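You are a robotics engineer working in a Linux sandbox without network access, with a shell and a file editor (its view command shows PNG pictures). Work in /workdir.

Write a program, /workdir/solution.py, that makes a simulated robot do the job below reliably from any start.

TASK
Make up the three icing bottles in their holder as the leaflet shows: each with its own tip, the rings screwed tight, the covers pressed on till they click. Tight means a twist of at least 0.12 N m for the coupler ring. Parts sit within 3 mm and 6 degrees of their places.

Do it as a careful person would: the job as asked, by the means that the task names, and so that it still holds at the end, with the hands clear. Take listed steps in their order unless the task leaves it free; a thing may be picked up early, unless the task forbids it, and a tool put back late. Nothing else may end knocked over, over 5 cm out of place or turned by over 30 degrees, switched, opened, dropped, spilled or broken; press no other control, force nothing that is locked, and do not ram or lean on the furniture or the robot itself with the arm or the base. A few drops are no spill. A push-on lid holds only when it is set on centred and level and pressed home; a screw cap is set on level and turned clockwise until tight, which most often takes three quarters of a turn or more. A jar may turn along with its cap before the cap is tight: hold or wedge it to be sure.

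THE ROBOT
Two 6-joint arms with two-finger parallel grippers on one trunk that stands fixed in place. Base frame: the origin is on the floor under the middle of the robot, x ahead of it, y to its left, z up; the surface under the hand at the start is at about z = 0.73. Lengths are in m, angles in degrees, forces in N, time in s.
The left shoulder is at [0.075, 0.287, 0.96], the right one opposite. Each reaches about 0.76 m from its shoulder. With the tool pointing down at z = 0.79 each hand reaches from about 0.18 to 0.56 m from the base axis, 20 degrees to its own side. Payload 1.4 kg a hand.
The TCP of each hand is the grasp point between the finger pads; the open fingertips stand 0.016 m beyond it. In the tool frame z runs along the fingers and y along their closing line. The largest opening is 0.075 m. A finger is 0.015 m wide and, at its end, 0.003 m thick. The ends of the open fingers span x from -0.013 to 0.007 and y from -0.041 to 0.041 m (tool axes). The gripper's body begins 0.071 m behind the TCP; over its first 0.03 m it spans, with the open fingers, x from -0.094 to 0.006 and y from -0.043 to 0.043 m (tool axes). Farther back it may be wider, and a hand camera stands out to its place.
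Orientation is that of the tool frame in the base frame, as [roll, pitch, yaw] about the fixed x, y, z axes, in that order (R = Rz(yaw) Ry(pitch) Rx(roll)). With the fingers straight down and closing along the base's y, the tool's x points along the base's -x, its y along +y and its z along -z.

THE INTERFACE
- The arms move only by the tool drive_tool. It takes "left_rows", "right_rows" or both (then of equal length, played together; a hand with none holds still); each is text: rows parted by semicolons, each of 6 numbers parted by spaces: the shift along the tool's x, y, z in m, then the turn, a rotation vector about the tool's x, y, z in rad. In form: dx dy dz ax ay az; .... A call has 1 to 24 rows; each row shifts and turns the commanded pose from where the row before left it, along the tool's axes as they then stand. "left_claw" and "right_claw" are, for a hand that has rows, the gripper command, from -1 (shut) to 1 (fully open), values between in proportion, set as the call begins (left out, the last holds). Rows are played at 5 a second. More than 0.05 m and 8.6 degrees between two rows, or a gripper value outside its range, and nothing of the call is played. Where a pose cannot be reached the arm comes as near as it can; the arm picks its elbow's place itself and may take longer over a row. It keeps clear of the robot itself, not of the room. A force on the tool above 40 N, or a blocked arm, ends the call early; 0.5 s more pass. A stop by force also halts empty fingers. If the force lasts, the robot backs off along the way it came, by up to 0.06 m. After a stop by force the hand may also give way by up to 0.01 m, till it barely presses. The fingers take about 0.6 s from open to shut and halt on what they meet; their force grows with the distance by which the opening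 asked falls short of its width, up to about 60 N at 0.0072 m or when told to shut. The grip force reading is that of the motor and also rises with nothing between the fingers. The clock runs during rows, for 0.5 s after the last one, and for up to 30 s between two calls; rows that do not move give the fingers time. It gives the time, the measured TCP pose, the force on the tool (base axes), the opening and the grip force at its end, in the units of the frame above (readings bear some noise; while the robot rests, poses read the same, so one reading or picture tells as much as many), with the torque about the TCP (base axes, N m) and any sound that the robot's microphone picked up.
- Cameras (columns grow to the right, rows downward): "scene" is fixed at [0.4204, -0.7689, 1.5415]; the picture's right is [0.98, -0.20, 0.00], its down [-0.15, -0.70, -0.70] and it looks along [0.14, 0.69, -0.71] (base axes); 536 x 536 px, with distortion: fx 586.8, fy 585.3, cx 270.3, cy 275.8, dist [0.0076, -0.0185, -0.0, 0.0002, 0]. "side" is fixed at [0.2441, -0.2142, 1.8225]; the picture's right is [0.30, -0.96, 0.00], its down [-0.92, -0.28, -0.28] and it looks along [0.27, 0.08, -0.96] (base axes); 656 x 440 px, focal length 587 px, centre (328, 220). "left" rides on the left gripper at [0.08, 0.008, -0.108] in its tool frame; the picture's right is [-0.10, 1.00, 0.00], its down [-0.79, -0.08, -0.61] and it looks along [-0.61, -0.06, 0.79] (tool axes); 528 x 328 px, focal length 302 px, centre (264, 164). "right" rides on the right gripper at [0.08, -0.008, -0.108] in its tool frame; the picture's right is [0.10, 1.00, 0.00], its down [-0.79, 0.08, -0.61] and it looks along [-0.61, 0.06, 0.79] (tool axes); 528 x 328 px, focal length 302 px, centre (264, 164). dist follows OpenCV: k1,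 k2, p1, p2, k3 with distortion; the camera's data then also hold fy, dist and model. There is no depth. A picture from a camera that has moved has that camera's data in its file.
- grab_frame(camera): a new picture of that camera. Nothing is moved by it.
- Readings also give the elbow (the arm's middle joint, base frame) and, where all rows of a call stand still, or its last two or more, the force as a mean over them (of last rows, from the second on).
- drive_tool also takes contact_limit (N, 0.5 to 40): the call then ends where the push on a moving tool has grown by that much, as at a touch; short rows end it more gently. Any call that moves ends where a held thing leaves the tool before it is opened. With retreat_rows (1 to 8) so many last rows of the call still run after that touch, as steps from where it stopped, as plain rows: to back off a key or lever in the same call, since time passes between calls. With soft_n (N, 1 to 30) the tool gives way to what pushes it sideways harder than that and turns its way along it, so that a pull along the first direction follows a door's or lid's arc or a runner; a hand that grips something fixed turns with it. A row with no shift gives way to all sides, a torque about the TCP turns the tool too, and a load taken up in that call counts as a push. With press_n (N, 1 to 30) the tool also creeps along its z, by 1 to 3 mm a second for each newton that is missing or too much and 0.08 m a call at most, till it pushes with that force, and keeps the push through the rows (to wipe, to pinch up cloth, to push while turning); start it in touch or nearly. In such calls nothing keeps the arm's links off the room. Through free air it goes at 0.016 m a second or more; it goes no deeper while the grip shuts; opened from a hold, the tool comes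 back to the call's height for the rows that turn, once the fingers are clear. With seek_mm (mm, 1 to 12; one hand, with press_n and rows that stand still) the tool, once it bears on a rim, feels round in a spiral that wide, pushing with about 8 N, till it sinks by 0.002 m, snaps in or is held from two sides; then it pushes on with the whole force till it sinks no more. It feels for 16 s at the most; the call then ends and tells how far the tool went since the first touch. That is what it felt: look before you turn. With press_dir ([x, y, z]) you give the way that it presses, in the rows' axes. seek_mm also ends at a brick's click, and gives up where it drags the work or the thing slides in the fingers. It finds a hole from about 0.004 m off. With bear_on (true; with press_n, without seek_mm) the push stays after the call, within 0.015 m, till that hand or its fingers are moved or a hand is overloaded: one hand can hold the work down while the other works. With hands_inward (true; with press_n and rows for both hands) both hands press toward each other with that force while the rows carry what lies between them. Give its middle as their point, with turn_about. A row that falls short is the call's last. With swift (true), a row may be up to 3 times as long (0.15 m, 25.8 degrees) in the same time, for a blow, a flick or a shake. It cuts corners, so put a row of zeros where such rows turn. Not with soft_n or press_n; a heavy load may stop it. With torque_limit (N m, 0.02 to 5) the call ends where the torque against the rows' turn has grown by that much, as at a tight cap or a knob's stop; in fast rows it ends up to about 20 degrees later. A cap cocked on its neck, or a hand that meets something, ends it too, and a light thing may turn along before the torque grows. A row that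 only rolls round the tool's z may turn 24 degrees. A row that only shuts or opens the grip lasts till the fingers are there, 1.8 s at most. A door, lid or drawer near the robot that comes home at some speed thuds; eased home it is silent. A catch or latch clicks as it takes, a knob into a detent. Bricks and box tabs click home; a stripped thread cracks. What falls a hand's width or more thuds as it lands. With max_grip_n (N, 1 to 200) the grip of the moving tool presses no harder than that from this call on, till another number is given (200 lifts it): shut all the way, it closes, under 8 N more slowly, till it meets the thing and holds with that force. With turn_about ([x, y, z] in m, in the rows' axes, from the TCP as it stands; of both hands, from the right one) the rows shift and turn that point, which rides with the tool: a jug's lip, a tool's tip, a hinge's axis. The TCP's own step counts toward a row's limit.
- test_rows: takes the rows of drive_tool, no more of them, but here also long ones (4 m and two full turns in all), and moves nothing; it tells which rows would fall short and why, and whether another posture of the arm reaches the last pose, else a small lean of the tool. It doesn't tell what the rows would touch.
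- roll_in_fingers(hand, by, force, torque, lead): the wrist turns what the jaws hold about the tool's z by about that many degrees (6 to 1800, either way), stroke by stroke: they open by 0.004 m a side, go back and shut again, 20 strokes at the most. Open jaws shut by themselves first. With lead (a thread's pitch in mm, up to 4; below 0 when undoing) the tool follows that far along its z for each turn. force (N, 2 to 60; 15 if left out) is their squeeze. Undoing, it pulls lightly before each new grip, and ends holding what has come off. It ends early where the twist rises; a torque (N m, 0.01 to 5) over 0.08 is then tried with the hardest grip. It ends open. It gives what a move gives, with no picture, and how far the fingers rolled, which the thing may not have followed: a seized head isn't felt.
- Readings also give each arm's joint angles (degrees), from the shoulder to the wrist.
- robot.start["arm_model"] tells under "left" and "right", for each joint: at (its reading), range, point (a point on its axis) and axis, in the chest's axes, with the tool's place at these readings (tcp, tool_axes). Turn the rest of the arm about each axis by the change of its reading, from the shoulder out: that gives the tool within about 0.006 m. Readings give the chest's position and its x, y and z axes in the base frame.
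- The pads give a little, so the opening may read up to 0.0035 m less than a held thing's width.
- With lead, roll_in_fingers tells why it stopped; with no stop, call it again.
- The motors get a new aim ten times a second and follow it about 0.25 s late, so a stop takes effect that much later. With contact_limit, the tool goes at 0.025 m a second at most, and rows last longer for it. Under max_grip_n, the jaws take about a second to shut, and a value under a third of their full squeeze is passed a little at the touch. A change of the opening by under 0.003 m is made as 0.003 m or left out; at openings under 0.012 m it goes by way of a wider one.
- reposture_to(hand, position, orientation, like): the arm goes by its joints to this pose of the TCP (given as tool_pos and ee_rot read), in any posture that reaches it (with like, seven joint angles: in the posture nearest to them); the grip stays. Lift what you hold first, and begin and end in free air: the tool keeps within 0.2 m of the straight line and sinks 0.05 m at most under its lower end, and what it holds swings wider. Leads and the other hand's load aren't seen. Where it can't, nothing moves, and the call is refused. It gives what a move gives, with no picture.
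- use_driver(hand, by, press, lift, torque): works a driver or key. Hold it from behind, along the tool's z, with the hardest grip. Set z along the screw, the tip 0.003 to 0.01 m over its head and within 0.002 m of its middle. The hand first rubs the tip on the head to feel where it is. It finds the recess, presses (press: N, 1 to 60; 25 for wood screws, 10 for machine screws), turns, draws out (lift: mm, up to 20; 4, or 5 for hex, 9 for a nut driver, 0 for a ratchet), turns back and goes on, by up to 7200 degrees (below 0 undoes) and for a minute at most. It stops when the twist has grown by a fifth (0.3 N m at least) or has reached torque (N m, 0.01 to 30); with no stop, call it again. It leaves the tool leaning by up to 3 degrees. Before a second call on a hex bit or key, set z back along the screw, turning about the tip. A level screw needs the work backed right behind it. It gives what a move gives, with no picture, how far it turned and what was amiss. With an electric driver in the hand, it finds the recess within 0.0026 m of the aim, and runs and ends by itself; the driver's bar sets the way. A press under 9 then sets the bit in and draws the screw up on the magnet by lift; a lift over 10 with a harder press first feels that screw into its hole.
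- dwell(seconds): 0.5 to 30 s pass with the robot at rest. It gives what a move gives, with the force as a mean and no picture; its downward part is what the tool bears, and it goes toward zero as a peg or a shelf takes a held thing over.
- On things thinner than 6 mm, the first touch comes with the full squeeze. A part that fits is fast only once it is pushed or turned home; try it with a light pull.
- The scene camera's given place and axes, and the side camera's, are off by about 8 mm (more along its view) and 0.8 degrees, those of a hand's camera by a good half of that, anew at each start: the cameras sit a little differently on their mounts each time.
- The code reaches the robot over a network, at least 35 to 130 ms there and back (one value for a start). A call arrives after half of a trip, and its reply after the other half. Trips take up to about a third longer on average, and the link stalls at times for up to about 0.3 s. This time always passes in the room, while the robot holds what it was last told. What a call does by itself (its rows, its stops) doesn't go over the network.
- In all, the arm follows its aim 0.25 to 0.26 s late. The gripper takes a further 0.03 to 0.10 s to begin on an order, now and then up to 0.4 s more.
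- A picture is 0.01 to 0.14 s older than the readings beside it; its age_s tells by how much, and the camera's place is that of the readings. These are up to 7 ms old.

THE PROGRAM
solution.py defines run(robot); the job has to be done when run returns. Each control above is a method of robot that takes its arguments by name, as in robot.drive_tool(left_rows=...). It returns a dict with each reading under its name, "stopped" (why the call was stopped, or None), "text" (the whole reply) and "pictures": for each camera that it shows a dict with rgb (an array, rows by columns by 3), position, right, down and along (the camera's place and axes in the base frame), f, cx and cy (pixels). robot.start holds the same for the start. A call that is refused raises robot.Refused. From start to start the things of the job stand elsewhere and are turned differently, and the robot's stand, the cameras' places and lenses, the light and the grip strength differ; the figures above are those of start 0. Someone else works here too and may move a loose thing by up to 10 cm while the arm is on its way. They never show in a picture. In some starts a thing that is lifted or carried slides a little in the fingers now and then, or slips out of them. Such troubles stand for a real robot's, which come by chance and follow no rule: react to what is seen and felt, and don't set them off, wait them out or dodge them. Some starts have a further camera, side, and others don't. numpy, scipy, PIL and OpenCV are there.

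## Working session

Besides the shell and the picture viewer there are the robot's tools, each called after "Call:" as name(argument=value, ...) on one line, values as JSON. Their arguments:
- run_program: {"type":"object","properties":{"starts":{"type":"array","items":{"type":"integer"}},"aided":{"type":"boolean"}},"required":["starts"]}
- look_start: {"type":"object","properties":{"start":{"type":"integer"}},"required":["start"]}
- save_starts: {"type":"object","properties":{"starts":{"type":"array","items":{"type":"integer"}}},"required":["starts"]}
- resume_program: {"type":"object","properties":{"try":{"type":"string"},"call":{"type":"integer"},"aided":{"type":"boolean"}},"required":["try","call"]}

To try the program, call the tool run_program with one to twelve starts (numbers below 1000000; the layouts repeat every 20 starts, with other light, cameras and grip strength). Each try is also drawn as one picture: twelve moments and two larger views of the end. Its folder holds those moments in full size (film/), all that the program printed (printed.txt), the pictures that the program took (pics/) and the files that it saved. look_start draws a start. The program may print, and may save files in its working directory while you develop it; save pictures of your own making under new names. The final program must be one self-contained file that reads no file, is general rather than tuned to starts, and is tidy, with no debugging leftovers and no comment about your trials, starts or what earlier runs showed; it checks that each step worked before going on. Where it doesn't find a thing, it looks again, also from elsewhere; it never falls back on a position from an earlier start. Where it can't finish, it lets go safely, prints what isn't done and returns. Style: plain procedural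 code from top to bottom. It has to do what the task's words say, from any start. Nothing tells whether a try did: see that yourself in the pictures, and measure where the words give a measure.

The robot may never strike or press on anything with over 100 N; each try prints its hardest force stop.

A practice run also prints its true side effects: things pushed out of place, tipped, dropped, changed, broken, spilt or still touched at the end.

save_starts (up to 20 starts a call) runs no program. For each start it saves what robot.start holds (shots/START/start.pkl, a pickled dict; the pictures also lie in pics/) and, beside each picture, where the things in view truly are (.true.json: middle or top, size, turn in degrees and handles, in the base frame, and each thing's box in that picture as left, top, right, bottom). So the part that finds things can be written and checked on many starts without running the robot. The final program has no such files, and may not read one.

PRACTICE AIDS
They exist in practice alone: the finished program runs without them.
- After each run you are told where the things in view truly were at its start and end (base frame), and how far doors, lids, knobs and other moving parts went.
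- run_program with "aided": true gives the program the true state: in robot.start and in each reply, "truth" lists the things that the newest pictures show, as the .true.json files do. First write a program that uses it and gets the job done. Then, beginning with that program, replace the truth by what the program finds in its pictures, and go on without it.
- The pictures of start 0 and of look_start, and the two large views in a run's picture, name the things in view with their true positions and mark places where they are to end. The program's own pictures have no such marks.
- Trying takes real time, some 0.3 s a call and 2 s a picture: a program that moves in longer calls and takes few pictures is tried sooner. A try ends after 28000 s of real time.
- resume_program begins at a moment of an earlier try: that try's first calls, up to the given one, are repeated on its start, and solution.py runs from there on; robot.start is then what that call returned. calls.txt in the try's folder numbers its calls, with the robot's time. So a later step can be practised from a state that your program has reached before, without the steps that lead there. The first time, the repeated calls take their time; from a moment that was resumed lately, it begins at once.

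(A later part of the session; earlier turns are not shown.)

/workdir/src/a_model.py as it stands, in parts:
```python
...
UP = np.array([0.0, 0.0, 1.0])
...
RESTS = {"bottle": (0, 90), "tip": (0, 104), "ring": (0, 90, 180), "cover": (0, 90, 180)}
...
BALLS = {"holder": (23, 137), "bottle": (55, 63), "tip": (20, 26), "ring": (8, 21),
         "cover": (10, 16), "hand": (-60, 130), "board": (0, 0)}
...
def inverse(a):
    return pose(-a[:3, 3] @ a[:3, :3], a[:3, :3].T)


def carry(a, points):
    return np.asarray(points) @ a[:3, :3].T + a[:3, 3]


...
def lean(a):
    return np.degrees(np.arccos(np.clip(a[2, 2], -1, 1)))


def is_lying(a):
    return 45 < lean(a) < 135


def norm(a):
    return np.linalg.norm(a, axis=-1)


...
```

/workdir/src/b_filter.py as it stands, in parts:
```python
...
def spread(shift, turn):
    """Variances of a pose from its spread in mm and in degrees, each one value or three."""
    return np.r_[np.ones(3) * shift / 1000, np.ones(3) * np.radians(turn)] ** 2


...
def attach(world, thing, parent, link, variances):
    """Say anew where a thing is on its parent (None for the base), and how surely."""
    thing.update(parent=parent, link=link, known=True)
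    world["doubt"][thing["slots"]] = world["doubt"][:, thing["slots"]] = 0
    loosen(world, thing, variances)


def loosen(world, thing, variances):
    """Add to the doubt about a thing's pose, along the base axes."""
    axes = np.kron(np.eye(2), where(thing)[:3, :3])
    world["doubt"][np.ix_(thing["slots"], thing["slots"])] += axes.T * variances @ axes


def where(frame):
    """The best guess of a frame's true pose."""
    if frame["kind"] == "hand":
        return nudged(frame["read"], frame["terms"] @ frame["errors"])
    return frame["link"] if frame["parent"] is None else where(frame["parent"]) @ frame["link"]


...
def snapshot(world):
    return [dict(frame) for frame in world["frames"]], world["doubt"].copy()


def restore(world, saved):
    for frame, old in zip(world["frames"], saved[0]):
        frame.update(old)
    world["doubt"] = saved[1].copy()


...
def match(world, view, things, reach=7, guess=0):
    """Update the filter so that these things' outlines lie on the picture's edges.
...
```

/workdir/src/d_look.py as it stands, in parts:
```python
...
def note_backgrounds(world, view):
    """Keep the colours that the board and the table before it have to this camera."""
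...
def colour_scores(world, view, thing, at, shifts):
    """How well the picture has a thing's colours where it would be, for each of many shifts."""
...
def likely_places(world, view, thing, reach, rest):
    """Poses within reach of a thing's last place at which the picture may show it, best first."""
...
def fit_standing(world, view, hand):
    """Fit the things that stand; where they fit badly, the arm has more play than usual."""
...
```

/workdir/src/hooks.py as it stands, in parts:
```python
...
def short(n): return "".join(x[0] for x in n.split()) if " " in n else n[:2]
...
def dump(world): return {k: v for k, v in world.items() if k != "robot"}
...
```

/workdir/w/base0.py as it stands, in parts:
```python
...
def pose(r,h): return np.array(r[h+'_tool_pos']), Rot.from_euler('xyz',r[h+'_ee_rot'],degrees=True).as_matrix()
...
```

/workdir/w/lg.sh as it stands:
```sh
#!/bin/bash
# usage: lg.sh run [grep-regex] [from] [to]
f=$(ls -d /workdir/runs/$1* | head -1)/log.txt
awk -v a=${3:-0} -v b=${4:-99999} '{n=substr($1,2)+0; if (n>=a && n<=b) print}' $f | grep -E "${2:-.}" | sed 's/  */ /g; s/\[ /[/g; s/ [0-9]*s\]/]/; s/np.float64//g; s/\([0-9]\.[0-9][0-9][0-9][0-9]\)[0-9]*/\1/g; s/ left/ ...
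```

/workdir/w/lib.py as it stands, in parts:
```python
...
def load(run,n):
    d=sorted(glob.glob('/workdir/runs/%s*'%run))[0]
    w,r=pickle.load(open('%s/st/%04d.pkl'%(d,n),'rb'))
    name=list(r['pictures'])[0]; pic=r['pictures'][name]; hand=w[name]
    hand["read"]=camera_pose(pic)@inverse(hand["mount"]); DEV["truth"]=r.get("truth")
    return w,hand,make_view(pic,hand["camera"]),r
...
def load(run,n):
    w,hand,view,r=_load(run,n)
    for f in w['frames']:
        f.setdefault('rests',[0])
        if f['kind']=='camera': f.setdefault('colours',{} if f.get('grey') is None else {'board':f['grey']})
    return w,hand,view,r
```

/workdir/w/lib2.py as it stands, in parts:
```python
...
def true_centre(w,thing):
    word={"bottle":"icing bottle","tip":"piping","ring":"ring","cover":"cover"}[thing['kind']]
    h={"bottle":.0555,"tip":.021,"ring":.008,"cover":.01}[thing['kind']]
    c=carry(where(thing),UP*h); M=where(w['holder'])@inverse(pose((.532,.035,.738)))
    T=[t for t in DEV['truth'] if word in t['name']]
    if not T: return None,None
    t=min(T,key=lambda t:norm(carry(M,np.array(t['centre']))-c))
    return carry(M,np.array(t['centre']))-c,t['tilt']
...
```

```bash
cd /workdir && cat > w/t62.py <<'EOF'
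exec(open('/workdir/w/lib2.py').read())
import time
def hyps(world, views, thing):
    first, middle = snapshot(world), pose(UP * BALLS[thing["kind"]][0] / 1000)
    thing["known"] = False
    places = [at for view in views for rest in thing["rests"] for at in likely_places(world, view, thing, 0.02, rest)[:3]]
    places += [at @ middle @ pose(turn=(np.pi,0,0)) @ inverse(middle) for at in places if is_lying(at) and abs(lean(at)-90)<1]
    out=[]
    for at in places:
        attach(world, thing, None, at, spread((10, 10, 0.1), (0.05, 0.05, 10*(is_lying(at) or thing['kind']=='bottle'))))
        fits = [match(world, view, [thing], 3).get(thing["name"], (0, 0)) for view in views]
        col=[colour_scores(world, view, thing, where(thing), np.zeros((1, 3)))[0] for view in views]
        out.append((fits,col,where(thing)))
        restore(world, first)
    return out
res=[]
for run,a,b,name in pickle.load(open('/workdir/w/pairs.pkl','rb'))[int(sys.argv[1])::2]:
    run='049_start'+run[-3:]
    w,h2,v2,r=load(run,b); w1,h1,v1,r1=load(run,a); v1['camera']=w[h1['name']]['camera']; DEV['truth']=(r.get('truth') or [])+(r1.get('truth') or [])
    t=w[name]; t['rests']=RESTS[t['kind']]; t['known']=False; fit_standing(w,v2,h2); note_backgrounds(w,v2); t['known']=True
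    e,tilt=true_centre(w,t); t0=time.time()
    H=hyps(w,[v1,v2],t); c=carry(where(t),UP*{"bottle":.0555,"tip":.021,"ring":.008,"cover":.01}[t['kind']])+e
    res.append((run,a,b,name,tilt,c,H)); print(run,a,name,len(H),'%.1fs'%(time.time()-t0),flush=True)
pickle.dump(res,open('/workdir/w/hyps%s.pkl'%sys.argv[1],'wb'))
EOF
export OMP_NUM_THREADS=1 OPENBLAS_NUM_THREADS=1; (timeout 560 python3 w/t62.py 0 > w/o0.txt 2>&1 &  timeout 560 python3 w/t62.py 1 > w/o1.txt 2>&1; wait); tail -3 w/o0.txt w/o1.txt
cat > w/t63.py <<'EOF'
exec(open('/workdir/w/lib2.py').read())
res=pickle.load(open('/workdir/w/hyps0.pkl','rb'))+pickle.load(open('/workdir/w/hyps1.pkl','rb'))
base=float(sys.argv[1])
for run,a,b,name,tilt,c,H in sorted(res,key=lambda r:(r[3].split()[0] if r[3][-1].isdigit() else r[3].split()[1],r[4])):
    kind=[k for k in ('bottle','tip','ring','cover') if k in name][0]
    ev=lambda h:sum((s-base)*n for s,n in h[0])
    H=sorted(H,key=lambda h:-ev(h)); line=''; seen=[]
    for h in H:
        at=h[2]
        if any(at[:3,2]@s>0.7 for s in seen): continue
        seen.append(at[:3,2])
        err=norm(carry(at,UP*{"bottle":.0555,"tip":.021,"ring":.008,"cover":.01}[kind])-c)*1000
        line+=' | L%3.0f d%4.0f e%4.1f ev%3.0f %s c%s'%(lean(at),np.degrees(np.arctan2(at[1,2],at[0,2])) if is_lying(at) else 0,err,ev(h),' '.join('%d:%d'%(s*100,n) for s,n in h[0]),','.join('%d'%(10*x) for x in h[1]))
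        if len(seen)==3: break
    ok=H and abs(lean(H[0][2])-tilt)<20
    print('ok ' if ok else 'BAD',run[-3:],a,short(name),'t%d'%tilt,line)
EOF
python3 w/t63.py 0.4
```

```text
ok  419 90 gb t0  | L  0 d   0 e 0.9 ev 90 73:130 73:138 c9,7 | L 90 d -15 e46.2 ev-11 43:94 24:91 c3,3 | L 90 d  46 e96.6 ev-31 7:66 27:74 c0,9
ok  422 145 pb t0  | L  0 d   0 e 1.2 ev 92 81:141 64:137 c8,8 | L 90 d  58 e61.2 ev-36 9:133 46:93 c3,8 | L 90 d-133 e62.1 ev-62 11:126 18:120 c0,5
ok  423 149 gb t0  | L  0 d   0 e 0.5 ev100 66:183 78:137 c5,7 | L 90 d  91 e84.9 ev-55 4:188 55:83 c0,8 | L 90 d -88 e84.0 ev-89 3:185 23:123 c0,5
ok  415 47 yb t0  | L  0 d   0 e 1.3 ev 98 80:138 69:141 c9,7 | L 90 d  -0 e42.9 ev-14 33:105 29:68 c3,4 | L 90 d-180 e39.9 ev-38 30:117 11:96 c0,1
ok  423 107 gb t90  | L 90 d-179 e 1.6 ev129 75:159 81:171 c7,6 | L 90 d   0 e 6.2 ev-15 36:145 34:186 c4,4 | L  0 d   0 e82.6 ev-30 20:135 36:140 c0,1
ok  416 713 c2 t0  | L  0 d   0 e 0.9 ev 30 86:27 93:33 c8,8 | L180 d   0 e 2.3 ev 27 64:54 63:58 c8,8 | L 90 d  29 e 1.5 ev 23 57:52 64:55 c7,8
BAD 416 861 c3 t0  | L180 d   0 e 1.6 ev 33 66:62 71:52 c6,7 | L  0 d   0 e 0.6 ev 33 96:29 96:29 c9,7 | L 90 d -13 e 0.5 ev 30 65:55 72:49 c8,7
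ok  419 623 c3 t0  | L  0 d   0 e 0.6 ev 32 89:33 86:34 c8,9 | L180 d   0 e 1.0 ev 28 56:67 69:59 c8,9 | L 90 d  30 e 0.9 ev 26 56:65 65:57 c7,9
ok  422 881 c1 t0  | L  0 d   0 e 0.7 ev 31 95:29 92:29 c9,9 | L 90 d  11 e 1.1 ev 27 62:55 70:48 c8,8 | L180 d   0 e 0.9 ev 27 62:61 66:50 c6,8
BAD 422 1162 c3 t0  | L 90 d 109 e 0.7 ev 20 75:10 73:50 c8,8 | L  0 d   0 e 0.6 ev 18 95:10 85:27 c9,8 | L180 d   0 e 0.9 ev 12 81:22 46:49 c8,9
ok  423 1225 c3 t0  | L  0 d   0 e 0.6 ev 32 96:28 92:30 c9,7 | L180 d   0 e 1.8 ev 29 65:59 65:53 c7,6 | L 90 d 171 e 2.2 ev 25 77:30 68:50 c8,7
BAD 503 934 c2 t0  | L 90 d-167 e 2.3 ev 10 81:24 0:0 c9,0 | L  0 d   0 e 0.8 ev 10 80:24 0:0 c8,0 | L180 d   0 e 2.1 ev 10 61:45 0:0 c8,0
ok  419 556 c1 t0  | L  0 d   0 e 0.7 ev 31 88:27 92:35 c8,9 | L 90 d  14 e 1.0 ev 26 58:52 68:58 c7,9 | L180 d   0 e 2.7 ev 17 64:52 46:60 c8,9
ok  422 1054 c3 t0  | L  0 d   0 e 0.6 ev 18 95:12 84:26 c8,8 | L 90 d 107 e 1.3 ev 16 65:10 77:35 c7,8 | L 90 d -75 e 1.6 ev 14 63:29 69:24 c5,8
ok  421 597 c2 t91  | L 90 d -89 e 3.1 ev 30 85:55 50:54 c9,7 | L 90 d  91 e 3.3 ev 14 79:32 44:26 c9,8 | L  0 d   0 e 3.5 ev  8 62:30 43:28 c5,1
ok  422 789 c1 t91  | L 90 d  35 e 0.9 ev 32 75:48 92:28 c7,9 | L 90 d-149 e 2.7 ev 22 77:25 84:28 c8,9 | L  0 d   0 e 1.4 ev 12 60:25 64:29 c8,7
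ok  422 998 c3 t91  | L 90 d -91 e 1.1 ev 40 81:53 73:54 c8,6 | L 90 d  90 e 0.8 ev 24 73:31 92:26 c8,8 | L  0 d   0 e 1.9 ev 12 57:29 63:27 c5,2
ok  416 824 c3 t91  | L 90 d -60 e 0.6 ev 52 91:46 81:69 c8,6 | L 90 d 119 e 0.5 ev 19 84:27 62:32 c8,8 | L  0 d   0 e 0.5 ev 15 61:27 66:35 c7,2
ok  422 840 c1 t91  | L 90 d -92 e 0.4 ev 31 82:52 56:57 c8,8 | L 90 d  89 e 0.5 ev 31 91:30 95:27 c8,9 | L  0 d   0 e 1.2 ev  9 54:28 56:29 c8,8
ok  422 1109 c3 t91  | L 90 d -90 e 0.4 ev 39 80:52 73:54 c8,6 | L 90 d  88 e 1.2 ev 24 77:30 88:26 c8,8 | L  0 d   0 e 1.3 ev 12 59:29 62:27 c4,2
ok  423 976 c2 t91  | L 90 d  17 e 1.9 ev 19 84:43 0:0 c6,0 | L180 d   0 e 3.8 ev 16 79:42 0:0 c7,0 | L  0 d   0 e 1.8 ev 12 96:22 0:0 c7,0
ok  423 1183 c3 t91  | L 90 d -89 e 0.5 ev 48 94:52 74:57 c9,5 | L 90 d  89 e 1.1 ev 27 86:30 90:27 c9,8 | L  0 d   0 e 1.3 ev 11 60:29 59:29 c5,1
ok  422 1067 c3 t180  | L180 d   0 e 0.8 ev 44 74:44 86:62 c6,5 | L 90 d -14 e 3.4 ev 22 52:24 74:55 c6,7 | L 90 d  91 e 1.3 ev 20 63:45 68:33 c5,6
ok  423 1016 c2 t180  | L180 d   0 e 0.6 ev 61 88:72 82:63 c6,5 | L 90 d 106 e 3.0 ev 17 45:62 78:34 c5,8 | L 90 d  59 e 1.6 ev 16 71:68 24:37 c7,8
ok  423 1124 c3 t180  | L180 d   0 e 1.5 ev 53 74:66 90:59 c4,9 | L 90 d 155 e 0.7 ev 23 54:33 72:57 c7,9 | L 90 d -19 e 1.5 ev 23 43:62 76:57 c4,9
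ok  421 559 c2 t180  | L180 d   0 e 0.9 ev 50 83:53 87:57 c7,6 | L 90 d   3 e 2.2 ev 17 68:53 43:56 c7,4 | L 90 d -84 e 0.8 ev 16 67:46 44:64 c6,6
ok  421 661 c2 t180  | L180 d   0 e 4.9 ev 15 86:45 30:64 c6,3 | L 90 d  19 e 9.0 ev 14 79:38 35:35 c8,2 | L 90 d-164 e 6.8 ev 11 78:38 34:63 c8,3
ok  422 951 c3 t180  | L180 d   0 e 0.5 ev 41 70:43 84:62 c7,7 | L 90 d  11 e 1.7 ev 11 62:44 41:63 c7,5 | L 90 d-149 e 2.6 ev 11 57:23 59:35 c8,8
ok  423 1100 c3 t180  | L180 d   0 e 0.8 ev 62 89:72 80:66 c6,4 | L 90 d  17 e 5.6 ev 19 31:66 79:62 c3,7 | L 90 d 108 e 2.4 ev 18 48:62 76:35 c5,8
ok  416 504 r3 t0  | L  0 d   0 e 0.6 ev 68 89:81 83:64 c8,3 | L180 d   0 e 1.9 ev 39 58:101 69:68 c7,2 | L 90 d  17 e11.1 ev -2 53:72 23:67 c5,5
ok  420 409 r2 t0  | L  0 d   0 e 0.9 ev 43 88:57 59:77 c9,8 | L180 d   0 e 3.6 ev 13 65:69 34:81 c9,8 | L 90 d  25 e16.5 ev -5 65:70 12:84 c8,7
ok  422 573 r1 t0  | L  0 d   0 e 0.9 ev 61 85:79 74:74 c9,8 | L180 d   0 e 0.6 ev 31 49:95 67:78 c9,6 | L 90 d  17 e12.1 ev-10 41:88 16:47 c8,7
ok  423 653 r3 t0  | L  0 d   0 e 0.6 ev 65 84:86 85:61 c9,8 | L180 d   0 e 0.9 ev 26 46:108 70:64 c8,7 | L 90 d  14 e10.7 ev -8 42:78 23:60 c8,6
ok  423 891 r1 t0  | L  0 d   0 e 0.9 ev 64 83:84 84:62 c9,8 | L180 d   0 e 1.3 ev 23 46:105 65:65 c8,8 | L 90 d  -3 e10.7 ev -3 42:76 30:58 c6,5
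ok  415 452 r3 t0  | L  0 d   0 e 0.3 ev 54 92:67 66:71 c9,9 | L180 d   0 e 2.3 ev 19 59:81 44:75 c9,8 | L 90 d  15 e14.3 ev -3 53:78 23:82 c7,7
ok  416 585 r2 t0  | L  0 d   0 e 0.6 ev 64 93:63 79:78 c9,7 | L180 d   0 e 1.9 ev 45 70:76 66:83 c9,6 | L 90 d  15 e15.5 ev 10 70:80 22:83 c7,7
ok  422 677 r1 t0  | L  0 d   0 e 0.1 ev 56 92:80 61:62 c9,6 | L180 d   0 e 1.4 ev 15 55:100 38:65 c7,4 | L 90 d-170 e10.7 ev -6 48:70 18:58 c2,4
ok  422 636 r1 t90  | L 90 d  90 e 1.0 ev 40 70:66 67:75 c8,9 | L 90 d -89 e 1.2 ev 33 68:70 54:91 c7,9 | L  0 d   0 e14.5 ev-19 14:83 43:63 c0,6
ok  423 612 r3 t90  | L 90 d  86 e 1.1 ev 45 83:62 62:79 c8,9 | L 90 d -93 e 1.0 ev 35 79:66 49:97 c8,9 | L180 d   0 e11.6 ev-23 29:97 22:71 c8,3
ok  420 526 r3 t180  | L180 d   0 e 0.5 ev 45 83:103 0:0 c8,3 | L  0 d   0 e 1.5 ev 17 60:83 0:0 c8,0 | L 90 d  -2 e10.8 ev 15 59:76 0:0 c6,2
ok  423 575 r3 t180  | L180 d   0 e 0.9 ev 57 85:99 56:70 c7,1 | L  0 d   0 e 0.3 ev 34 66:80 59:66 c7,3 | L 90 d -13 e11.1 ev  6 61:73 14:40 c7,4
ok  420 486 r3 t180  | L180 d   0 e 0.2 ev 59 88:80 64:81 c8,4 | L  0 d   0 e 1.4 ev 31 67:66 56:77 c0,6 | L 90 d  28 e11.4 ev -2 57:87 16:73 c7,7
ok  422 595 r1 t180  | L180 d   0 e 0.4 ev 67 76:105 76:78 c8,6 | L  0 d   0 e 1.8 ev 40 69:86 60:75 c9,6 | L 90 d  34 e12.1 ev -4 46:98 17:46 c9,7
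ok  423 403 r3 t180  | L180 d   0 e 0.9 ev 63 93:84 60:85 c9,5 | L  0 d   0 e 1.7 ev 41 82:71 54:75 c9,6 | L 90 d-134 e14.7 ev  9 66:72 21:50 c9,8
ok  415 392 gt t0  | L  0 d   0 e 0.2 ev 37 68:55 80:52 c7,8 | L104 d 137 e16.8 ev-14 33:74 26:72 c1,2 | L104 d  13 e14.4 ev-22 30:83 21:71 c2,2
ok  415 642 gt t0  | L  0 d   0 e 0.4 ev 29 71:52 73:36 c6,4 | L104 d   3 e15.9 ev -0 29:76 55:47 c3,0 | L104 d 121 e14.6 ev-12 32:61 23:42 c5,2
ok  416 317 gt t0  | L  0 d   0 e 1.8 ev 18 79:45 0:0 c9,2 | L104 d   9 e15.4 ev  3 44:56 0:0 c8,0 | L104 d 135 e50.6 ev-13 11:47 0:0 c0,6
ok  416 237 st t0  | L  0 d   0 e 0.6 ev 50 78:55 84:66 c8,9 | L104 d   1 e16.0 ev 17 55:71 46:86 c8,8 | L104 d-177 e15.5 ev  9 42:54 49:80 c8,8
ok  416 451 bt t0  | L  0 d   0 e 1.5 ev 28 87:48 63:24 c8,0 | L104 d   1 e16.2 ev 13 59:62 47:10 c8,1 | L104 d-106 e15.6 ev  7 52:55 0:0 c6,2
ok  420 311 st t0  | L  0 d   0 e 0.8 ev 47 68:55 89:64 c8,0 | L104 d  11 e17.4 ev  0 33:81 46:87 c3,7 | L104 d 137 e15.4 ev -9 35:51 32:87 c4,6
ok  422 346 st t0  | L  0 d   0 e 0.6 ev 46 75:53 82:65 c8,0 | L104 d   0 e15.6 ev  1 45:78 34:56 c4,8 | L104 d-164 e18.6 ev -8 27:56 39:58 c5,7
ok  423 846 gt t0  | L  0 d   0 e 1.8 ev 20 82:47 0:0 c9,7 | L104 d  -6 e14.7 ev  6 49:64 0:0 c6,7 | L104 d  96 e16.6 ev  6 49:60 0:0 c6,7
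ok  503 282 bt t0  | L  0 d   0 e 0.4 ev 42 73:53 86:52 c8,8 | L104 d-100 e12.5 ev-14 19:75 41:60 c0,4 | L104 d  61 e12.4 ev-20 16:79 37:50 c0,2
ok  414 190 bt t103  | L104 d -50 e 0.7 ev 40 62:69 78:64 c7,6 | L  0 d   0 e15.0 ev -9 24:47 36:55 c6,5
ok  415 312 gt t103  | L104 d  55 e 1.1 ev 41 72:54 76:65 c7,6 | L  0 d   0 e26.9 ev-10 25:44 34:58 c0,5
ok  503 233 bt t103  | L104 d -94 e 0.9 ev 66 78:77 96:64 c7,0 | L104 d 100 e38.7 ev  4 36:75 50:63 c0,5 | L  0 d   0 e16.0 ev -4 36:55 36:56 c5,4
ok  415 353 gt t103  | L104 d  92 e 0.5 ev 37 62:78 73:56 c6,6 | L  0 d   0 e13.7 ev-16 21:54 29:57 c5,7
ok  418 181 bt t103  | L104 d 132 e 0.4 ev 15 72:46 0:0 c7,3 | L  0 d   0 e19.1 ev -7 29:47 27:17 c3,0 | L104 d 179 e42.4 ev-12 16:49 0:0 c3,3
ok  503 192 bt t103  | L104 d  96 e 1.4 ev 31 76:71 80:13 c7,1 | L104 d  -2 e15.5 ev  4 41:71 58:20 c7,1 | L  0 d   0 e17.6 ev -3 38:53 31:19 c3,0tail: option used in invalid context -- 3
```

```bash
cd /workdir && python3 w/t63.py 0.55 | grep -E " (c|r)[0-9] |BAD" | cut -c1-150
```

```text
ok  416 713 c2 t0  | L  0 d   0 e 0.9 ev 21 86:27 93:33 c8,8 | L180 d   0 e 2.3 ev 10 64:54 63:58 c8,8 | L 90 d  29 e 1.5 ev  7 57:52 64:55 c7,8
ok  416 861 c3 t0  | L  0 d   0 e 0.6 ev 24 96:29 96:29 c9,7 | L180 d   0 e 1.6 ev 16 66:62 71:52 c6,7 | L 90 d 173 e 2.4 ev 16 75:31 73:49 c8,8
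ok  419 623 c3 t0  | L  0 d   0 e 0.6 ev 22 89:33 86:34 c8,9 | L 90 d-149 e 0.9 ev 10 86:34 52:33 c7,9 | L180 d   0 e 1.0 ev  9 56:67 69:59 c8,9
ok  422 881 c1 t0  | L  0 d   0 e 0.7 ev 23 95:29 92:29 c9,9 | L 90 d  11 e 1.1 ev 12 62:55 70:48 c8,8 | L180 d   0 e 0.9 ev 10 62:61 66:50 c6,8
ok  422 1162 c3 t0  | L  0 d   0 e 0.6 ev 12 95:10 85:27 c9,8 | L 90 d 109 e 0.7 ev 11 75:10 73:50 c8,8 | L 90 d 180 e 2.8 ev  5 91:20 43:24 c9,8
ok  423 1225 c3 t0  | L  0 d   0 e 0.6 ev 23 96:28 92:30 c9,7 | L 90 d 171 e 2.2 ev 13 77:30 68:50 c8,7 | L180 d   0 e 1.8 ev 12 65:59 65:53 c7,6
BAD 503 934 c2 t0  | L 90 d-167 e 2.3 ev  6 81:24 0:0 c9,0 | L  0 d   0 e 0.8 ev  6 80:24 0:0 c8,0 | L180 d   0 e 2.1 ev  3 61:45 0:0 c8,0
ok  419 556 c1 t0  | L  0 d   0 e 0.7 ev 22 88:27 92:35 c8,9 | L 90 d  14 e 1.0 ev  9 58:52 68:58 c7,9 | L 90 d 180 e 3.5 ev  4 87:27 39:35 c7,9
ok  422 1054 c3 t0  | L  0 d   0 e 0.6 ev 13 95:12 84:26 c8,8 | L 90 d 107 e 1.3 ev  9 65:10 77:35 c7,8 | L 90 d -75 e 1.6 ev  6 63:29 69:24 c5,8
ok  421 597 c2 t91  | L 90 d -89 e 3.1 ev 14 85:55 50:54 c9,7 | L 90 d  91 e 3.3 ev  5 79:32 44:26 c9,8 | L  0 d   0 e 3.5 ev -1 62:30 43:28 c5,1
ok  422 789 c1 t91  | L 90 d  35 e 0.9 ev 20 75:48 92:28 c7,9 | L 90 d-149 e 2.7 ev 14 77:25 84:28 c8,9 | L  0 d   0 e 1.4 ev  4 60:25 64:29 c8,7
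ok  422 998 c3 t91  | L 90 d -91 e 1.1 ev 24 81:53 73:54 c8,6 | L 90 d  90 e 0.8 ev 15 73:31 92:26 c8,8 | L  0 d   0 e 1.9 ev  3 57:29 63:27 c5,2
ok  416 824 c3 t91  | L 90 d -60 e 0.6 ev 35 91:46 81:69 c8,6 | L 90 d 119 e 0.5 ev 10 84:27 62:32 c8,8 | L  0 d   0 e 0.5 ev  6 61:27 66:35 c7,2
ok  422 840 c1 t91  | L 90 d  89 e 0.5 ev 22 91:30 95:27 c8,9 | L 90 d -92 e 0.4 ev 15 82:52 56:57 c8,8 | L  0 d   0 e 1.2 ev  0 54:28 56:29 c8,8
ok  422 1109 c3 t91  | L 90 d -90 e 0.4 ev 23 80:52 73:54 c8,6 | L 90 d  88 e 1.2 ev 16 77:30 88:26 c8,8 | L  0 d   0 e 1.3 ev  3 59:29 62:27 c4,2
ok  423 976 c2 t91  | L 90 d  17 e 1.9 ev 13 84:43 0:0 c6,0 | L180 d   0 e 3.8 ev 10 79:42 0:0 c7,0 | L  0 d   0 e 1.8 ev  9 96:22 0:0 c7,0
ok  423 1183 c3 t91  | L 90 d -89 e 0.5 ev 32 94:52 74:57 c9,5 | L 90 d  89 e 1.1 ev 19 86:30 90:27 c9,8 | L  0 d   0 e 1.3 ev  3 60:29 59:29 c5,1
ok  422 1067 c3 t180  | L180 d   0 e 0.8 ev 28 74:44 86:62 c6,5 | L 90 d -14 e 3.4 ev 10 52:24 74:55 c6,7 | L 90 d  91 e 1.3 ev  8 63:45 68:33 c5,6
ok  423 1016 c2 t180  | L180 d   0 e 0.6 ev 41 88:72 82:63 c6,5 | L 90 d 106 e 3.0 ev  2 45:62 78:34 c5,8 | L 90 d  59 e 1.6 ev -0 71:68 24:37 c7,8
ok  423 1124 c3 t180  | L180 d   0 e 1.5 ev 34 74:66 90:59 c4,9 | L 90 d 155 e 0.7 ev 10 54:33 72:57 c7,9 | L 90 d -19 e 1.5 ev  5 43:62 76:57 c4,9
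ok  421 559 c2 t180  | L180 d   0 e 0.9 ev 34 83:53 87:57 c7,6 | L 90 d 103 e 0.7 ev  6 46:27 82:30 c7,6 | L 90 d-171 e 1.0 ev  5 86:28 43:32 c5,7
BAD 421 661 c2 t180  | L 90 d  19 e 9.0 ev  3 79:38 35:35 c8,2 | L180 d   0 e 4.9 ev -2 86:45 30:64 c6,3 | L 90 d  93 e 6.7 ev -3 63:47 34:34 c5,6
ok  422 951 c3 t180  | L180 d   0 e 0.5 ev 25 70:43 84:62 c7,7 | L 90 d-149 e 2.6 ev  2 57:23 59:35 c8,8 | L  0 d   0 e 2.0 ev  1 84:23 39:36 c0,0
ok  423 1100 c3 t180  | L180 d   0 e 0.8 ev 41 89:72 80:66 c6,4 | L 90 d 108 e 2.4 ev  3 48:62 76:35 c5,8 | L 90 d  60 e 1.8 ev  0 72:68 24:38 c6,7
ok  416 504 r3 t0  | L  0 d   0 e 0.6 ev 47 89:81 83:64 c8,3 | L180 d   0 e 1.9 ev 13 58:101 69:68 c7,2 | L 90 d  17 e11.1 ev-23 53:72 23:67 c5,5
ok  420 409 r2 t0  | L  0 d   0 e 0.9 ev 23 88:57 59:77 c9,8 | L180 d   0 e 3.6 ev -9 65:69 34:81 c9,8 | L 90 d  25 e16.5 ev-28 65:70 12:84 c8,7
ok  422 573 r1 t0  | L  0 d   0 e 0.9 ev 38 85:79 74:74 c9,8 | L180 d   0 e 0.6 ev  5 49:95 67:78 c9,6 | L 90 d  17 e12.1 ev-30 41:88 16:47 c8,7
ok  423 653 r3 t0  | L  0 d   0 e 0.6 ev 43 84:86 85:61 c9,8 | L180 d   0 e 0.9 ev  0 46:108 70:64 c8,7 | L 90 d  14 e10.7 ev-29 42:78 23:60 c8,6
ok  423 891 r1 t0  | L  0 d   0 e 0.9 ev 42 83:84 84:62 c9,8 | L180 d   0 e 1.3 ev -2 46:105 65:65 c8,8 | L 90 d  -3 e10.7 ev-23 42:76 30:58 c6,5
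ok  415 452 r3 t0  | L  0 d   0 e 0.3 ev 33 92:67 66:71 c9,9 | L180 d   0 e 2.3 ev -4 59:81 44:75 c9,8 | L 90 d-163 e15.4 ev-25 56:68 21:77 c6,5
ok  416 585 r2 t0  | L  0 d   0 e 0.6 ev 43 93:63 79:78 c9,7 | L180 d   0 e 1.9 ev 21 70:76 66:83 c9,6 | L 90 d  15 e15.5 ev-15 70:80 22:83 c7,7
ok  422 677 r1 t0  | L  0 d   0 e 0.1 ev 34 92:80 61:62 c9,6 | L180 d   0 e 1.4 ev-10 55:100 38:65 c7,4 | L 90 d-170 e10.7 ev-26 48:70 18:58 c2,4
ok  422 636 r1 t90  | L 90 d  90 e 1.0 ev 19 70:66 67:75 c8,9 | L 90 d -89 e 1.2 ev  9 68:70 54:91 c7,9 | L  0 d   0 e14.5 ev-41 14:83 43:63 c0,6
ok  423 612 r3 t90  | L 90 d  86 e 1.1 ev 24 83:62 62:79 c8,9 | L 90 d -93 e 1.0 ev 11 79:66 49:97 c8,9 | L180 d   0 e11.6 ev-48 29:97 22:71 c8,3
ok  420 526 r3 t180  | L180 d   0 e 0.5 ev 30 83:103 0:0 c8,3 | L  0 d   0 e 1.5 ev  5 60:83 0:0 c8,0 | L 90 d  -2 e10.8 ev  3 59:76 0:0 c6,2
ok  423 575 r3 t180  | L180 d   0 e 0.9 ev 31 85:99 56:70 c7,1 | L  0 d   0 e 0.3 ev 12 66:80 59:66 c7,3 | L 90 d -13 e11.1 ev-11 61:73 14:40 c7,4
ok  420 486 r3 t180  | L180 d   0 e 0.2 ev 35 88:80 64:81 c8,4 | L  0 d   0 e 1.4 ev 10 67:66 56:77 c0,6 | L 90 d-153 e15.0 ev-26 66:66 12:78 c8,8
ok  422 595 r1 t180  | L180 d   0 e 0.4 ev 40 76:105 76:78 c8,6 | L  0 d   0 e 1.8 ev 16 69:86 60:75 c9,6 | L 90 d  34 e12.1 ev-26 46:98 17:46 c9,7
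ok  423 403 r3 t180  | L180 d   0 e 0.9 ev 38 93:84 60:85 c9,5 | L  0 d   0 e 1.7 ev 19 82:71 54:75 c9,6 | L 90 d-134 e14.7 ev -9 66:72 21:50 c9,8
```

```bash
cd /workdir && python3 - <<'EOF'
s=open('w/t62.py').read()
s=s.replace('''        fits = [match(world, view, [thing], 3).get(thing["name"], (0, 0)) for view in views]
''','''        fits = []
        for view in views:
            loosen(world, thing, spread((2, 2, 0), 0))
            fits.append(match(world, view, [thing], 3).get(thing["name"], (0, 0)))
''')
open('w/t62.py','w').write(s)
EOF
export OMP_NUM_THREADS=1 OPENBLAS_NUM_THREADS=1; (timeout 560 python3 w/t62.py 0 > w/o0.txt 2>&1 &  timeout 560 python3 w/t62.py 1 > w/o1.txt 2>&1; wait); tail -n 3 w/o0.txt;  python3 w/t63.py 0.55 | grep -E " c[0-9] |BAD|r[0-9] t90" | cut -c1-150
```

```text
049_start423 1225 cover 3 16 1.7s
049_start503 233 black tip 8 1.3s
049_start503 934 cover 2 8 0.9s
ok  416 713 c2 t0  | L  0 d   0 e 0.5 ev 21 86:27 93:33 c8,8 | L180 d   0 e 2.0 ev 16 64:54 73:58 c8,8 | L 90 d  29 e 1.8 ev  7 58:52 65:55 c7,8
ok  416 861 c3 t0  | L  0 d   0 e 0.2 ev 24 96:29 96:29 c9,7 | L 90 d 173 e 3.1 ev 20 75:31 82:50 c8,8 | L180 d   0 e 0.7 ev 18 65:62 77:52 c8,7
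ok  419 623 c3 t0  | L  0 d   0 e 0.9 ev 23 89:33 90:34 c8,9 | L 90 d-145 e 0.5 ev 15 78:34 67:57 c7,9 | L180 d   0 e 0.8 ev 10 56:67 71:59 c8,9
ok  422 881 c1 t0  | L  0 d   0 e 1.1 ev 23 95:29 93:29 c9,9 | L 90 d  12 e 1.2 ev 12 64:55 70:48 c8,8 | L 90 d-176 e 1.0 ev 12 70:31 70:48 c8,9
ok  422 1162 c3 t0  | L  0 d   0 e 0.5 ev 12 95:10 85:28 c9,8 | L 90 d 109 e 0.5 ev 11 75:10 73:50 c7,8 | L 90 d 180 e 2.5 ev  5 91:20 42:22 c9,8
ok  423 1225 c3 t0  | L  0 d   0 e 0.8 ev 23 96:28 92:30 c9,7 | L180 d   0 e 1.0 ev 16 65:59 73:53 c8,7 | L 90 d 172 e 2.1 ev 14 77:30 70:50 c8,7
ok  503 934 c2 t0  | L  0 d   0 e 0.8 ev  6 80:24 0:0 c9,0 | L 90 d-168 e 2.3 ev  6 80:24 0:0 c8,0 | L180 d   0 e 2.1 ev  3 61:45 0:0 c8,0
ok  419 556 c1 t0  | L  0 d   0 e 0.5 ev 22 88:27 93:34 c8,9 | L180 d   0 e 1.2 ev 15 64:52 70:60 c8,9 | L 90 d  14 e 1.2 ev  9 58:52 67:58 c7,9
ok  422 1054 c3 t0  | L  0 d   0 e 0.3 ev 13 95:12 85:28 c9,8 | L 90 d 107 e 0.7 ev  9 65:11 77:36 c7,8 | L 90 d -75 e 2.2 ev  6 62:29 70:24 c4,8
ok  421 597 c2 t91  | L 90 d -90 e 0.9 ev 27 84:54 74:55 c9,6 | L 90 d  90 e 3.1 ev 18 79:32 95:26 c9,8 | L  0 d   0 e 2.7 ev  2 62:30 55:28 c6,1
ok  422 789 c1 t91  | L 90 d-144 e 1.4 ev 21 77:25 88:48 c7,9 | L 90 d  35 e 1.1 ev 21 75:48 93:28 c6,9 | L  0 d   0 e 1.8 ev  5 59:25 67:29 c8,7
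ok  422 998 c3 t91  | L 90 d -91 e 1.1 ev 24 80:53 73:54 c8,6 | L 90 d  90 e 1.8 ev 17 75:31 95:26 c8,9 | L  0 d   0 e 1.7 ev  3 58:29 63:27 c5,2
ok  416 824 c3 t91  | L 90 d -59 e 0.9 ev 35 90:46 81:69 c8,6 | L 90 d 120 e 3.8 ev 19 84:27 88:33 c8,8 | L  0 d   0 e 0.5 ev  6 61:27 66:35 c7,2
ok  422 840 c1 t91  | L 90 d  89 e 0.4 ev 22 91:30 96:27 c8,9 | L 90 d -92 e 0.3 ev 15 81:52 57:57 c8,8 | L  0 d   0 e 1.6 ev  2 54:28 62:29 c8,8
ok  422 1109 c3 t91  | L 90 d -90 e 0.1 ev 23 80:52 73:54 c8,6 | L 90 d  89 e 2.6 ev 17 77:30 95:26 c8,8 | L  0 d   0 e 1.6 ev  3 59:29 62:27 c4,2
ok  423 976 c2 t91  | L 90 d  17 e 1.9 ev 13 84:43 0:0 c6,0 | L180 d   0 e 3.7 ev 10 78:42 0:0 c7,0 | L  0 d   0 e 1.8 ev  9 96:22 0:0 c7,0
ok  423 1183 c3 t91  | L 90 d -89 e 0.2 ev 32 94:52 74:57 c9,5 | L 90 d  90 e 2.3 ev 20 87:30 92:28 c9,8 | L  0 d   0 e 1.9 ev  3 61:29 58:29 c5,1
ok  422 1067 c3 t180  | L180 d   0 e 0.9 ev 29 74:44 87:62 c5,5 | L 90 d -13 e 4.3 ev 12 51:24 77:55 c5,6 | L 90 d  91 e 0.8 ev  9 63:45 71:33 c6,6
ok  423 1016 c2 t180  | L180 d   0 e 1.1 ev 40 87:72 82:63 c6,5 | L 90 d 106 e 2.2 ev  3 46:62 79:34 c5,8 | L 90 d  58 e 1.4 ev  1 71:67 26:37 c6,7
ok  423 1124 c3 t180  | L180 d   0 e 0.8 ev 35 76:66 90:59 c4,9 | L  0 d   0 e 2.8 ev 11 87:33 54:34 c0,0 | L 90 d 155 e 0.7 ev 10 55:33 72:57 c7,9
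ok  421 559 c2 t180  | L180 d   0 e 0.5 ev 34 84:53 87:56 c7,6 | L 90 d  13 e 0.3 ev 13 63:53 69:54 c5,7 | L 90 d 104 e 1.3 ev  6 47:27 83:30 c7,6
ok  421 661 c2 t180  | L180 d   0 e 1.0 ev 34 86:45 87:63 c5,4 | L 90 d  21 e 8.7 ev  3 80:38 35:35 c8,3 | L 90 d-165 e 8.3 ev -2 77:38 37:63 c9,3
ok  422 951 c3 t180  | L180 d   0 e 0.8 ev 26 70:43 85:62 c8,7 | L  0 d   0 e 3.1 ev 17 84:23 83:35 c0,0 | L 90 d  28 e 2.1 ev  7 50:44 70:60 c8,8
ok  423 1100 c3 t180  | L180 d   0 e 1.2 ev 41 89:72 79:66 c6,4 | L 90 d 108 e 2.0 ev  5 49:62 77:35 c5,8 | L 90 d  60 e 1.0 ev  1 72:67 27:38 c7,7
ok  422 636 r1 t90  | L 90 d  90 e 0.7 ev 20 70:66 67:75 c8,9 | L 90 d -89 e 2.0 ev 12 68:70 57:91 c8,9 | L  0 d   0 e14.9 ev-40 15:83 43:62 c0,6
ok  423 612 r3 t90  | L 90 d  86 e 2.1 ev 25 83:62 64:80 c7,9 | L 90 d -94 e 0.9 ev 13 79:66 51:96 c8,9 | L180 d   0 e11.3 ev-46 29:97 25:71 c7,3
```

```bash
cd /workdir && W=220 w/lg.sh 049_start423 "find|search|plan_|TROUBLE|look " 975 1130 | head -60
```

```text
[976] look look_for_missing R [-0.9 0.7 -0.2] [0.1 -0. 0.2] ho:75 bo:82 r2:74 r3:88 c1:87 yb:85 bt:74 gb:84 0.9s
[976] find (0) cover 2 beat 0.00 -> 0.95 c2 est [661.2 -244.9 740. ] lean 90.0 true-est [4.8 0.9 0. ] yaw 106.0 tilt 91
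[978] look search L [0.1 -0.1 -0.6] [0. 0. -0.] bo:78 r3:79 c1:90 c3:91 bt:61 1.0s
[978] find (0) cover 2 beat 1.00 -> {} c2 est [661.2 -244.9 740. ] lean 90.0 true-est [4.8 0.9 0. ] yaw 106.0 tilt 91
[978] search (4) c2 est [661.2 -244.9 740. ] lean 90.0 true-est [4.8 0.9 0. ] yaw 106.0 tilt 91
[980] plan_carry (0) cover 2 None
[980] plan_rescue (0) cover 2 at [663.4 -238.8 740.1] yaw -164.3 lean 90.0: R hold 1 [646.3 -243.6 749.3] yaw 15.7 lean 145.0
[983] look take R [0.5 -0.6 -0.4] [0.1 -0.1 -0.1] bo:81 c2:86 0.8s
[985] look take R [0.4 -0.4 0.2] [0.1 -0.1 -0.1] bo:86 c2:93 0.8s
[992] look take R [0.2 0.1 -1. ] [0. -0. -0.] bo:87 c2:97 1.0s
[994] look set_down R [-0.2 -0.1 -0.9] [0. -0. -0.] bo:86 c2:96 1.0s
[994] plan_set_down (0) [320. -150. 752.5] yaw 90.0 lean 145.0 load [320.2 -150.7 733.4] yaw -90.0 lean 19.8
[997] look set_down R [0.9 -0.2 -0.1] [0.1 0. -0. ] bo:88 c2:96 1.0s
[1014] look look_for_missing R [0.6 0.1 -0.1] [-0. -0.3 0. ] ho:78 bo:89 r1:87 c1:92 c3:93 yb:91 pb:82 gt:89 1.1s
[1016] look look_for_missing R [-0.2 0.9 -0.5] [0. -0.1 0.2] ho:72 bo:87 c3:86 yb:84 0.8s
[1016] find (0) cover 2 beat 0.00 -> 0.88 c2 est [331.8 -150.3 740.1] lean 90.0 true-est [0.2 -0.7 -0.1] yaw 159.0 tilt 180
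[1018] find (0) holder beat 0.66 -> {} ho est [532. 35. 761.] lean 0.0 true-est [-0. -0. 0.] yaw -90.0 tilt 0
[1018] find (0) cover 2 beat 0.32 -> 0.84 c2 est [445.9 -286. 748. ] lean 0.0 true-est [1.1 1. 0. ] yaw 180.0 tilt 0
[1018] look search L [-0.1 0.1 0.2] [-0.2 0.1 0.3] ho:50 bo:83 c1:89 c2:83 c3:85 yb:64 3.5s
[1018] find (0) cover 2 beat 0.84 -> {} c2 est [445.9 -286. 748. ] lean 0.0 true-est [1.1 1. 0. ] yaw 180.0 tilt 0
[1018] search (6) c2 est [445.9 -286. 748. ] lean 0.0 true-est [1.1 1. 0. ] yaw 180.0 tilt 0
[1020] plan_carry (0) cover 2 ('right', '[431.7 -283. 758.3] yaw -0.0 lean 155.0', 30)
[1023] look take R [0.6 -0.6 0.1] [0.1 -0.3 -0. ] ho:73 bo:84 c1:92 c2:92 c3:91 yb:80 0.9s
[1025] look take R [0.6 -0.4 0. ] [0. -0. -0.1] ho:75 bo:85 c1:92 c2:90 c3:90 0.8s
[1031] find (0) cover 3 beat 0.20 -> {} c3 est [446.7 -285.2 748. ] lean 0.0 true-est [-2.7 0.2 15. ] yaw -180.0 tilt 0
[1031] look take R [0. 0.4 -0.9] [0. -0.1 -0. ] ho:76 bo:86 c1:89 c2:93 c3:5 1.0s
[1034] look put R [0.3 -0.6 -1.4] [-0. 0.1 -0.1] ho:79 bo:86 r1:89 r2:90 r3:87 c2:96 yb:85 bt:77 gb:83 st:79 pb:82 gt:71 1.2s
[1037] look put R [0.3 -0.3 -0.3] [0.1 -0.1 -0. ] ho:78 bo:86 r1:87 r2:91 r3:85 c2:97 yb:83 bt:75 gb:86 st:77 pb:81 gt:71 1.1s
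[1038] find (0) cover 3 beat 0.28 -> {} c3 est [446.7 -285.2 748. ] lean 0.0 true-est [75.3 0.2 -0. ] yaw 180.0 tilt 0
[1038] look put L [-0.4 -0.5 -0.3] [-0.1 0. 0.1] bo:74 r3:57 c1:89 c2:95 c3:13 yb:49 bt:67 st:84 2.4s
[1047] look put R [-0.2 0.3 -0.1] [-0. -0.1 -0. ] ho:78 bo:85 r1:88 r2:86 r3:84 c2:97 yb:85 bt:74 gb:82 st:81 pb:80 gt:70 1.5s
[1048] find (0) cover 3 beat 0.30 -> {} c3 est [446.7 -285.2 748. ] lean 0.0 true-est [75.3 0.2 -0. ] yaw 180.0 tilt 0
[1048] look put L [-0.4 -0.4 -0.2] [-0. 0.1 -0. ] bo:74 r3:57 c1:90 c2:88 c3:15 yb:50 bt:62 st:86 3.9s
[1052] look check_seated R [-0.1 0.2 -0.9] [0.1 0. 0.1] ho:79 bo:87 r1:86 r2:85 r3:86 c2:95 yb:86 bt:79 gb:86 st:81 pb:81 gt:76 1.2s
[1053] find (0) cover 3 beat 0.30 -> {} c3 est [446.7 -285.2 748. ] lean 0.0 true-est [75.3 0.2 -0. ] yaw 180.0 tilt 0
[1053] look check_seated L [-0.3 -0.4 0. ] [-0. 0. -0.1] bo:74 r3:59 c1:88 c2:85 c3:14 yb:49 bt:68 st:83 1.6s
[1055] plan_carry (0) cover 1 ('right', '[505.3 -282.3 756.8] yaw -0.0 lean 145.0', 30)
[1058] look take R [0.9 -0.3 0.1] [0.1 -0.2 -0.1] ho:67 bo:86 c1:90 1.0s
[1060] find (0) cover 3 beat 0.16 -> {} c3 est [446.7 -285.2 748. ] lean 0.0 true-est [75.3 0.2 -0. ] yaw 180.0 tilt 0
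[1060] look take R [0.6 -0.3 -0. ] [0.1 -0.1 -0.1] bo:87 c1:91 c3:1 1.7s
[1066] find (0) cover 3 beat 0.16 -> {} c3 est [446.7 -285.2 748. ] lean 0.0 true-est [74.3 0.2 17. ] yaw 180.0 tilt 0
[1066] look take R [0.1 -0. -0.8] [0. -0. -0.] bo:87 c1:95 c3:1 1.6s
[1069] look put R [0.3 -0.7 -1.9] [0. 0.1 0. ] ho:76 bo:86 r1:87 r2:86 r3:82 c1:97 c2:95 bt:82 gb:77 st:78 pb:80 gt:71 1.2s
[1072] look put R [0.6 -0.5 -0.8] [0.1 -0. 0. ] ho:78 bo:87 r1:87 r2:84 r3:81 c1:97 c2:95 bt:75 gb:76 st:78 pb:81 gt:70 1.0s
[1073] find (0) holder beat 0.63 -> {} ho est [532. 35. 761.] lean 0.0 true-est [0. -0. -0.] yaw -90.0 tilt 0
[1073] find (0) cover 3 beat 0.23 -> {} c3 est [446.7 -285.2 748. ] lean 0.0 true-est [-114.7 134.2 -8. ] yaw 159.0 tilt 180
[1073] look put L [-0.3 -0.5 0.3] [-0. -0. 0.] ho:48 bo:73 r2:68 r3:53 c1:92 c2:86 c3:8 yb:65 bt:79 gb:58 st:72 gt:33 2.4s
[1083] look put R [0.3 -0.2 -0.5] [0.1 -0. 0. ] ho:72 bo:88 r1:87 r2:87 r3:84 c1:96 c2:94 yb:48 bt:78 gb:79 st:83 pb:80 gt:71 1.1s
[1084] find (0) holder beat 0.64 -> {} ho est [532. 35. 761.] lean 0.0 true-est [0. -0. 0.] yaw -90.0 tilt 0
[1084] find (0) cover 3 beat 0.22 -> {} c3 est [446.7 -285.2 748. ] lean 0.0 true-est [-114.7 134.2 -8. ] yaw 159.0 tilt 180
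[1084] look put L [-0.2 -0.4 0.3] [0. 0. -0.1] ho:49 bo:73 r2:68 r3:53 c1:94 c3:7 yb:65 gb:61 st:55 gt:31 3.4s
[1088] look check_seated R [0.7 -0.7 -1.3] [-0. -0.1 -0.1] ho:78 bo:87 r1:88 r2:87 r3:86 c1:95 c2:96 bt:78 gb:77 st:82 pb:83 gt:72 0.9s
[1089] find (0) holder beat 0.64 -> {} ho est [532. 35. 761.] lean 0.0 true-est [0. -0. 0.] yaw -90.0 tilt 0
[1089] find (0) cover 3 beat 0.25 -> {} c3 est [446.7 -285.2 748. ] lean 0.0 true-est [-114.7 134.2 -8. ] yaw 159.0 tilt 180
[1089] look check_seated L [-0.2 -0.4 0.4] [0. 0. 0.] ho:49 bo:73 r2:67 r3:54 c1:90 c2:86 c3:9 yb:65 bt:79 gb:59 st:48 gt:33 2.3s
[1091] plan_carry (0) cover 3 ('right', '[428.5 -282.4 755.2] yaw -0.0 lean 135.0', 40)
[1094] find (0) cover 3 beat 0.17 -> {} c3 est [446.7 -285.2 748. ] lean 0.0 true-est [-114.7 134.2 -8. ] yaw 159.0 tilt 180
[1094] look take R [0.7 -0.4 0. ] [0.1 -0.3 -0.2] ho:73 bo:88 r3:37 c3:1 yb:68 1.5s
[1094] TROUBLE the cover 3 is not where it was
[1098] look look_for_missing R [-0.4 0.9 -0.7] [0. -0.1 0.2] ho:72 bo:84 r2:87 r3:90 c2:95 yb:79 bt:75 gb:79 0.7s
```

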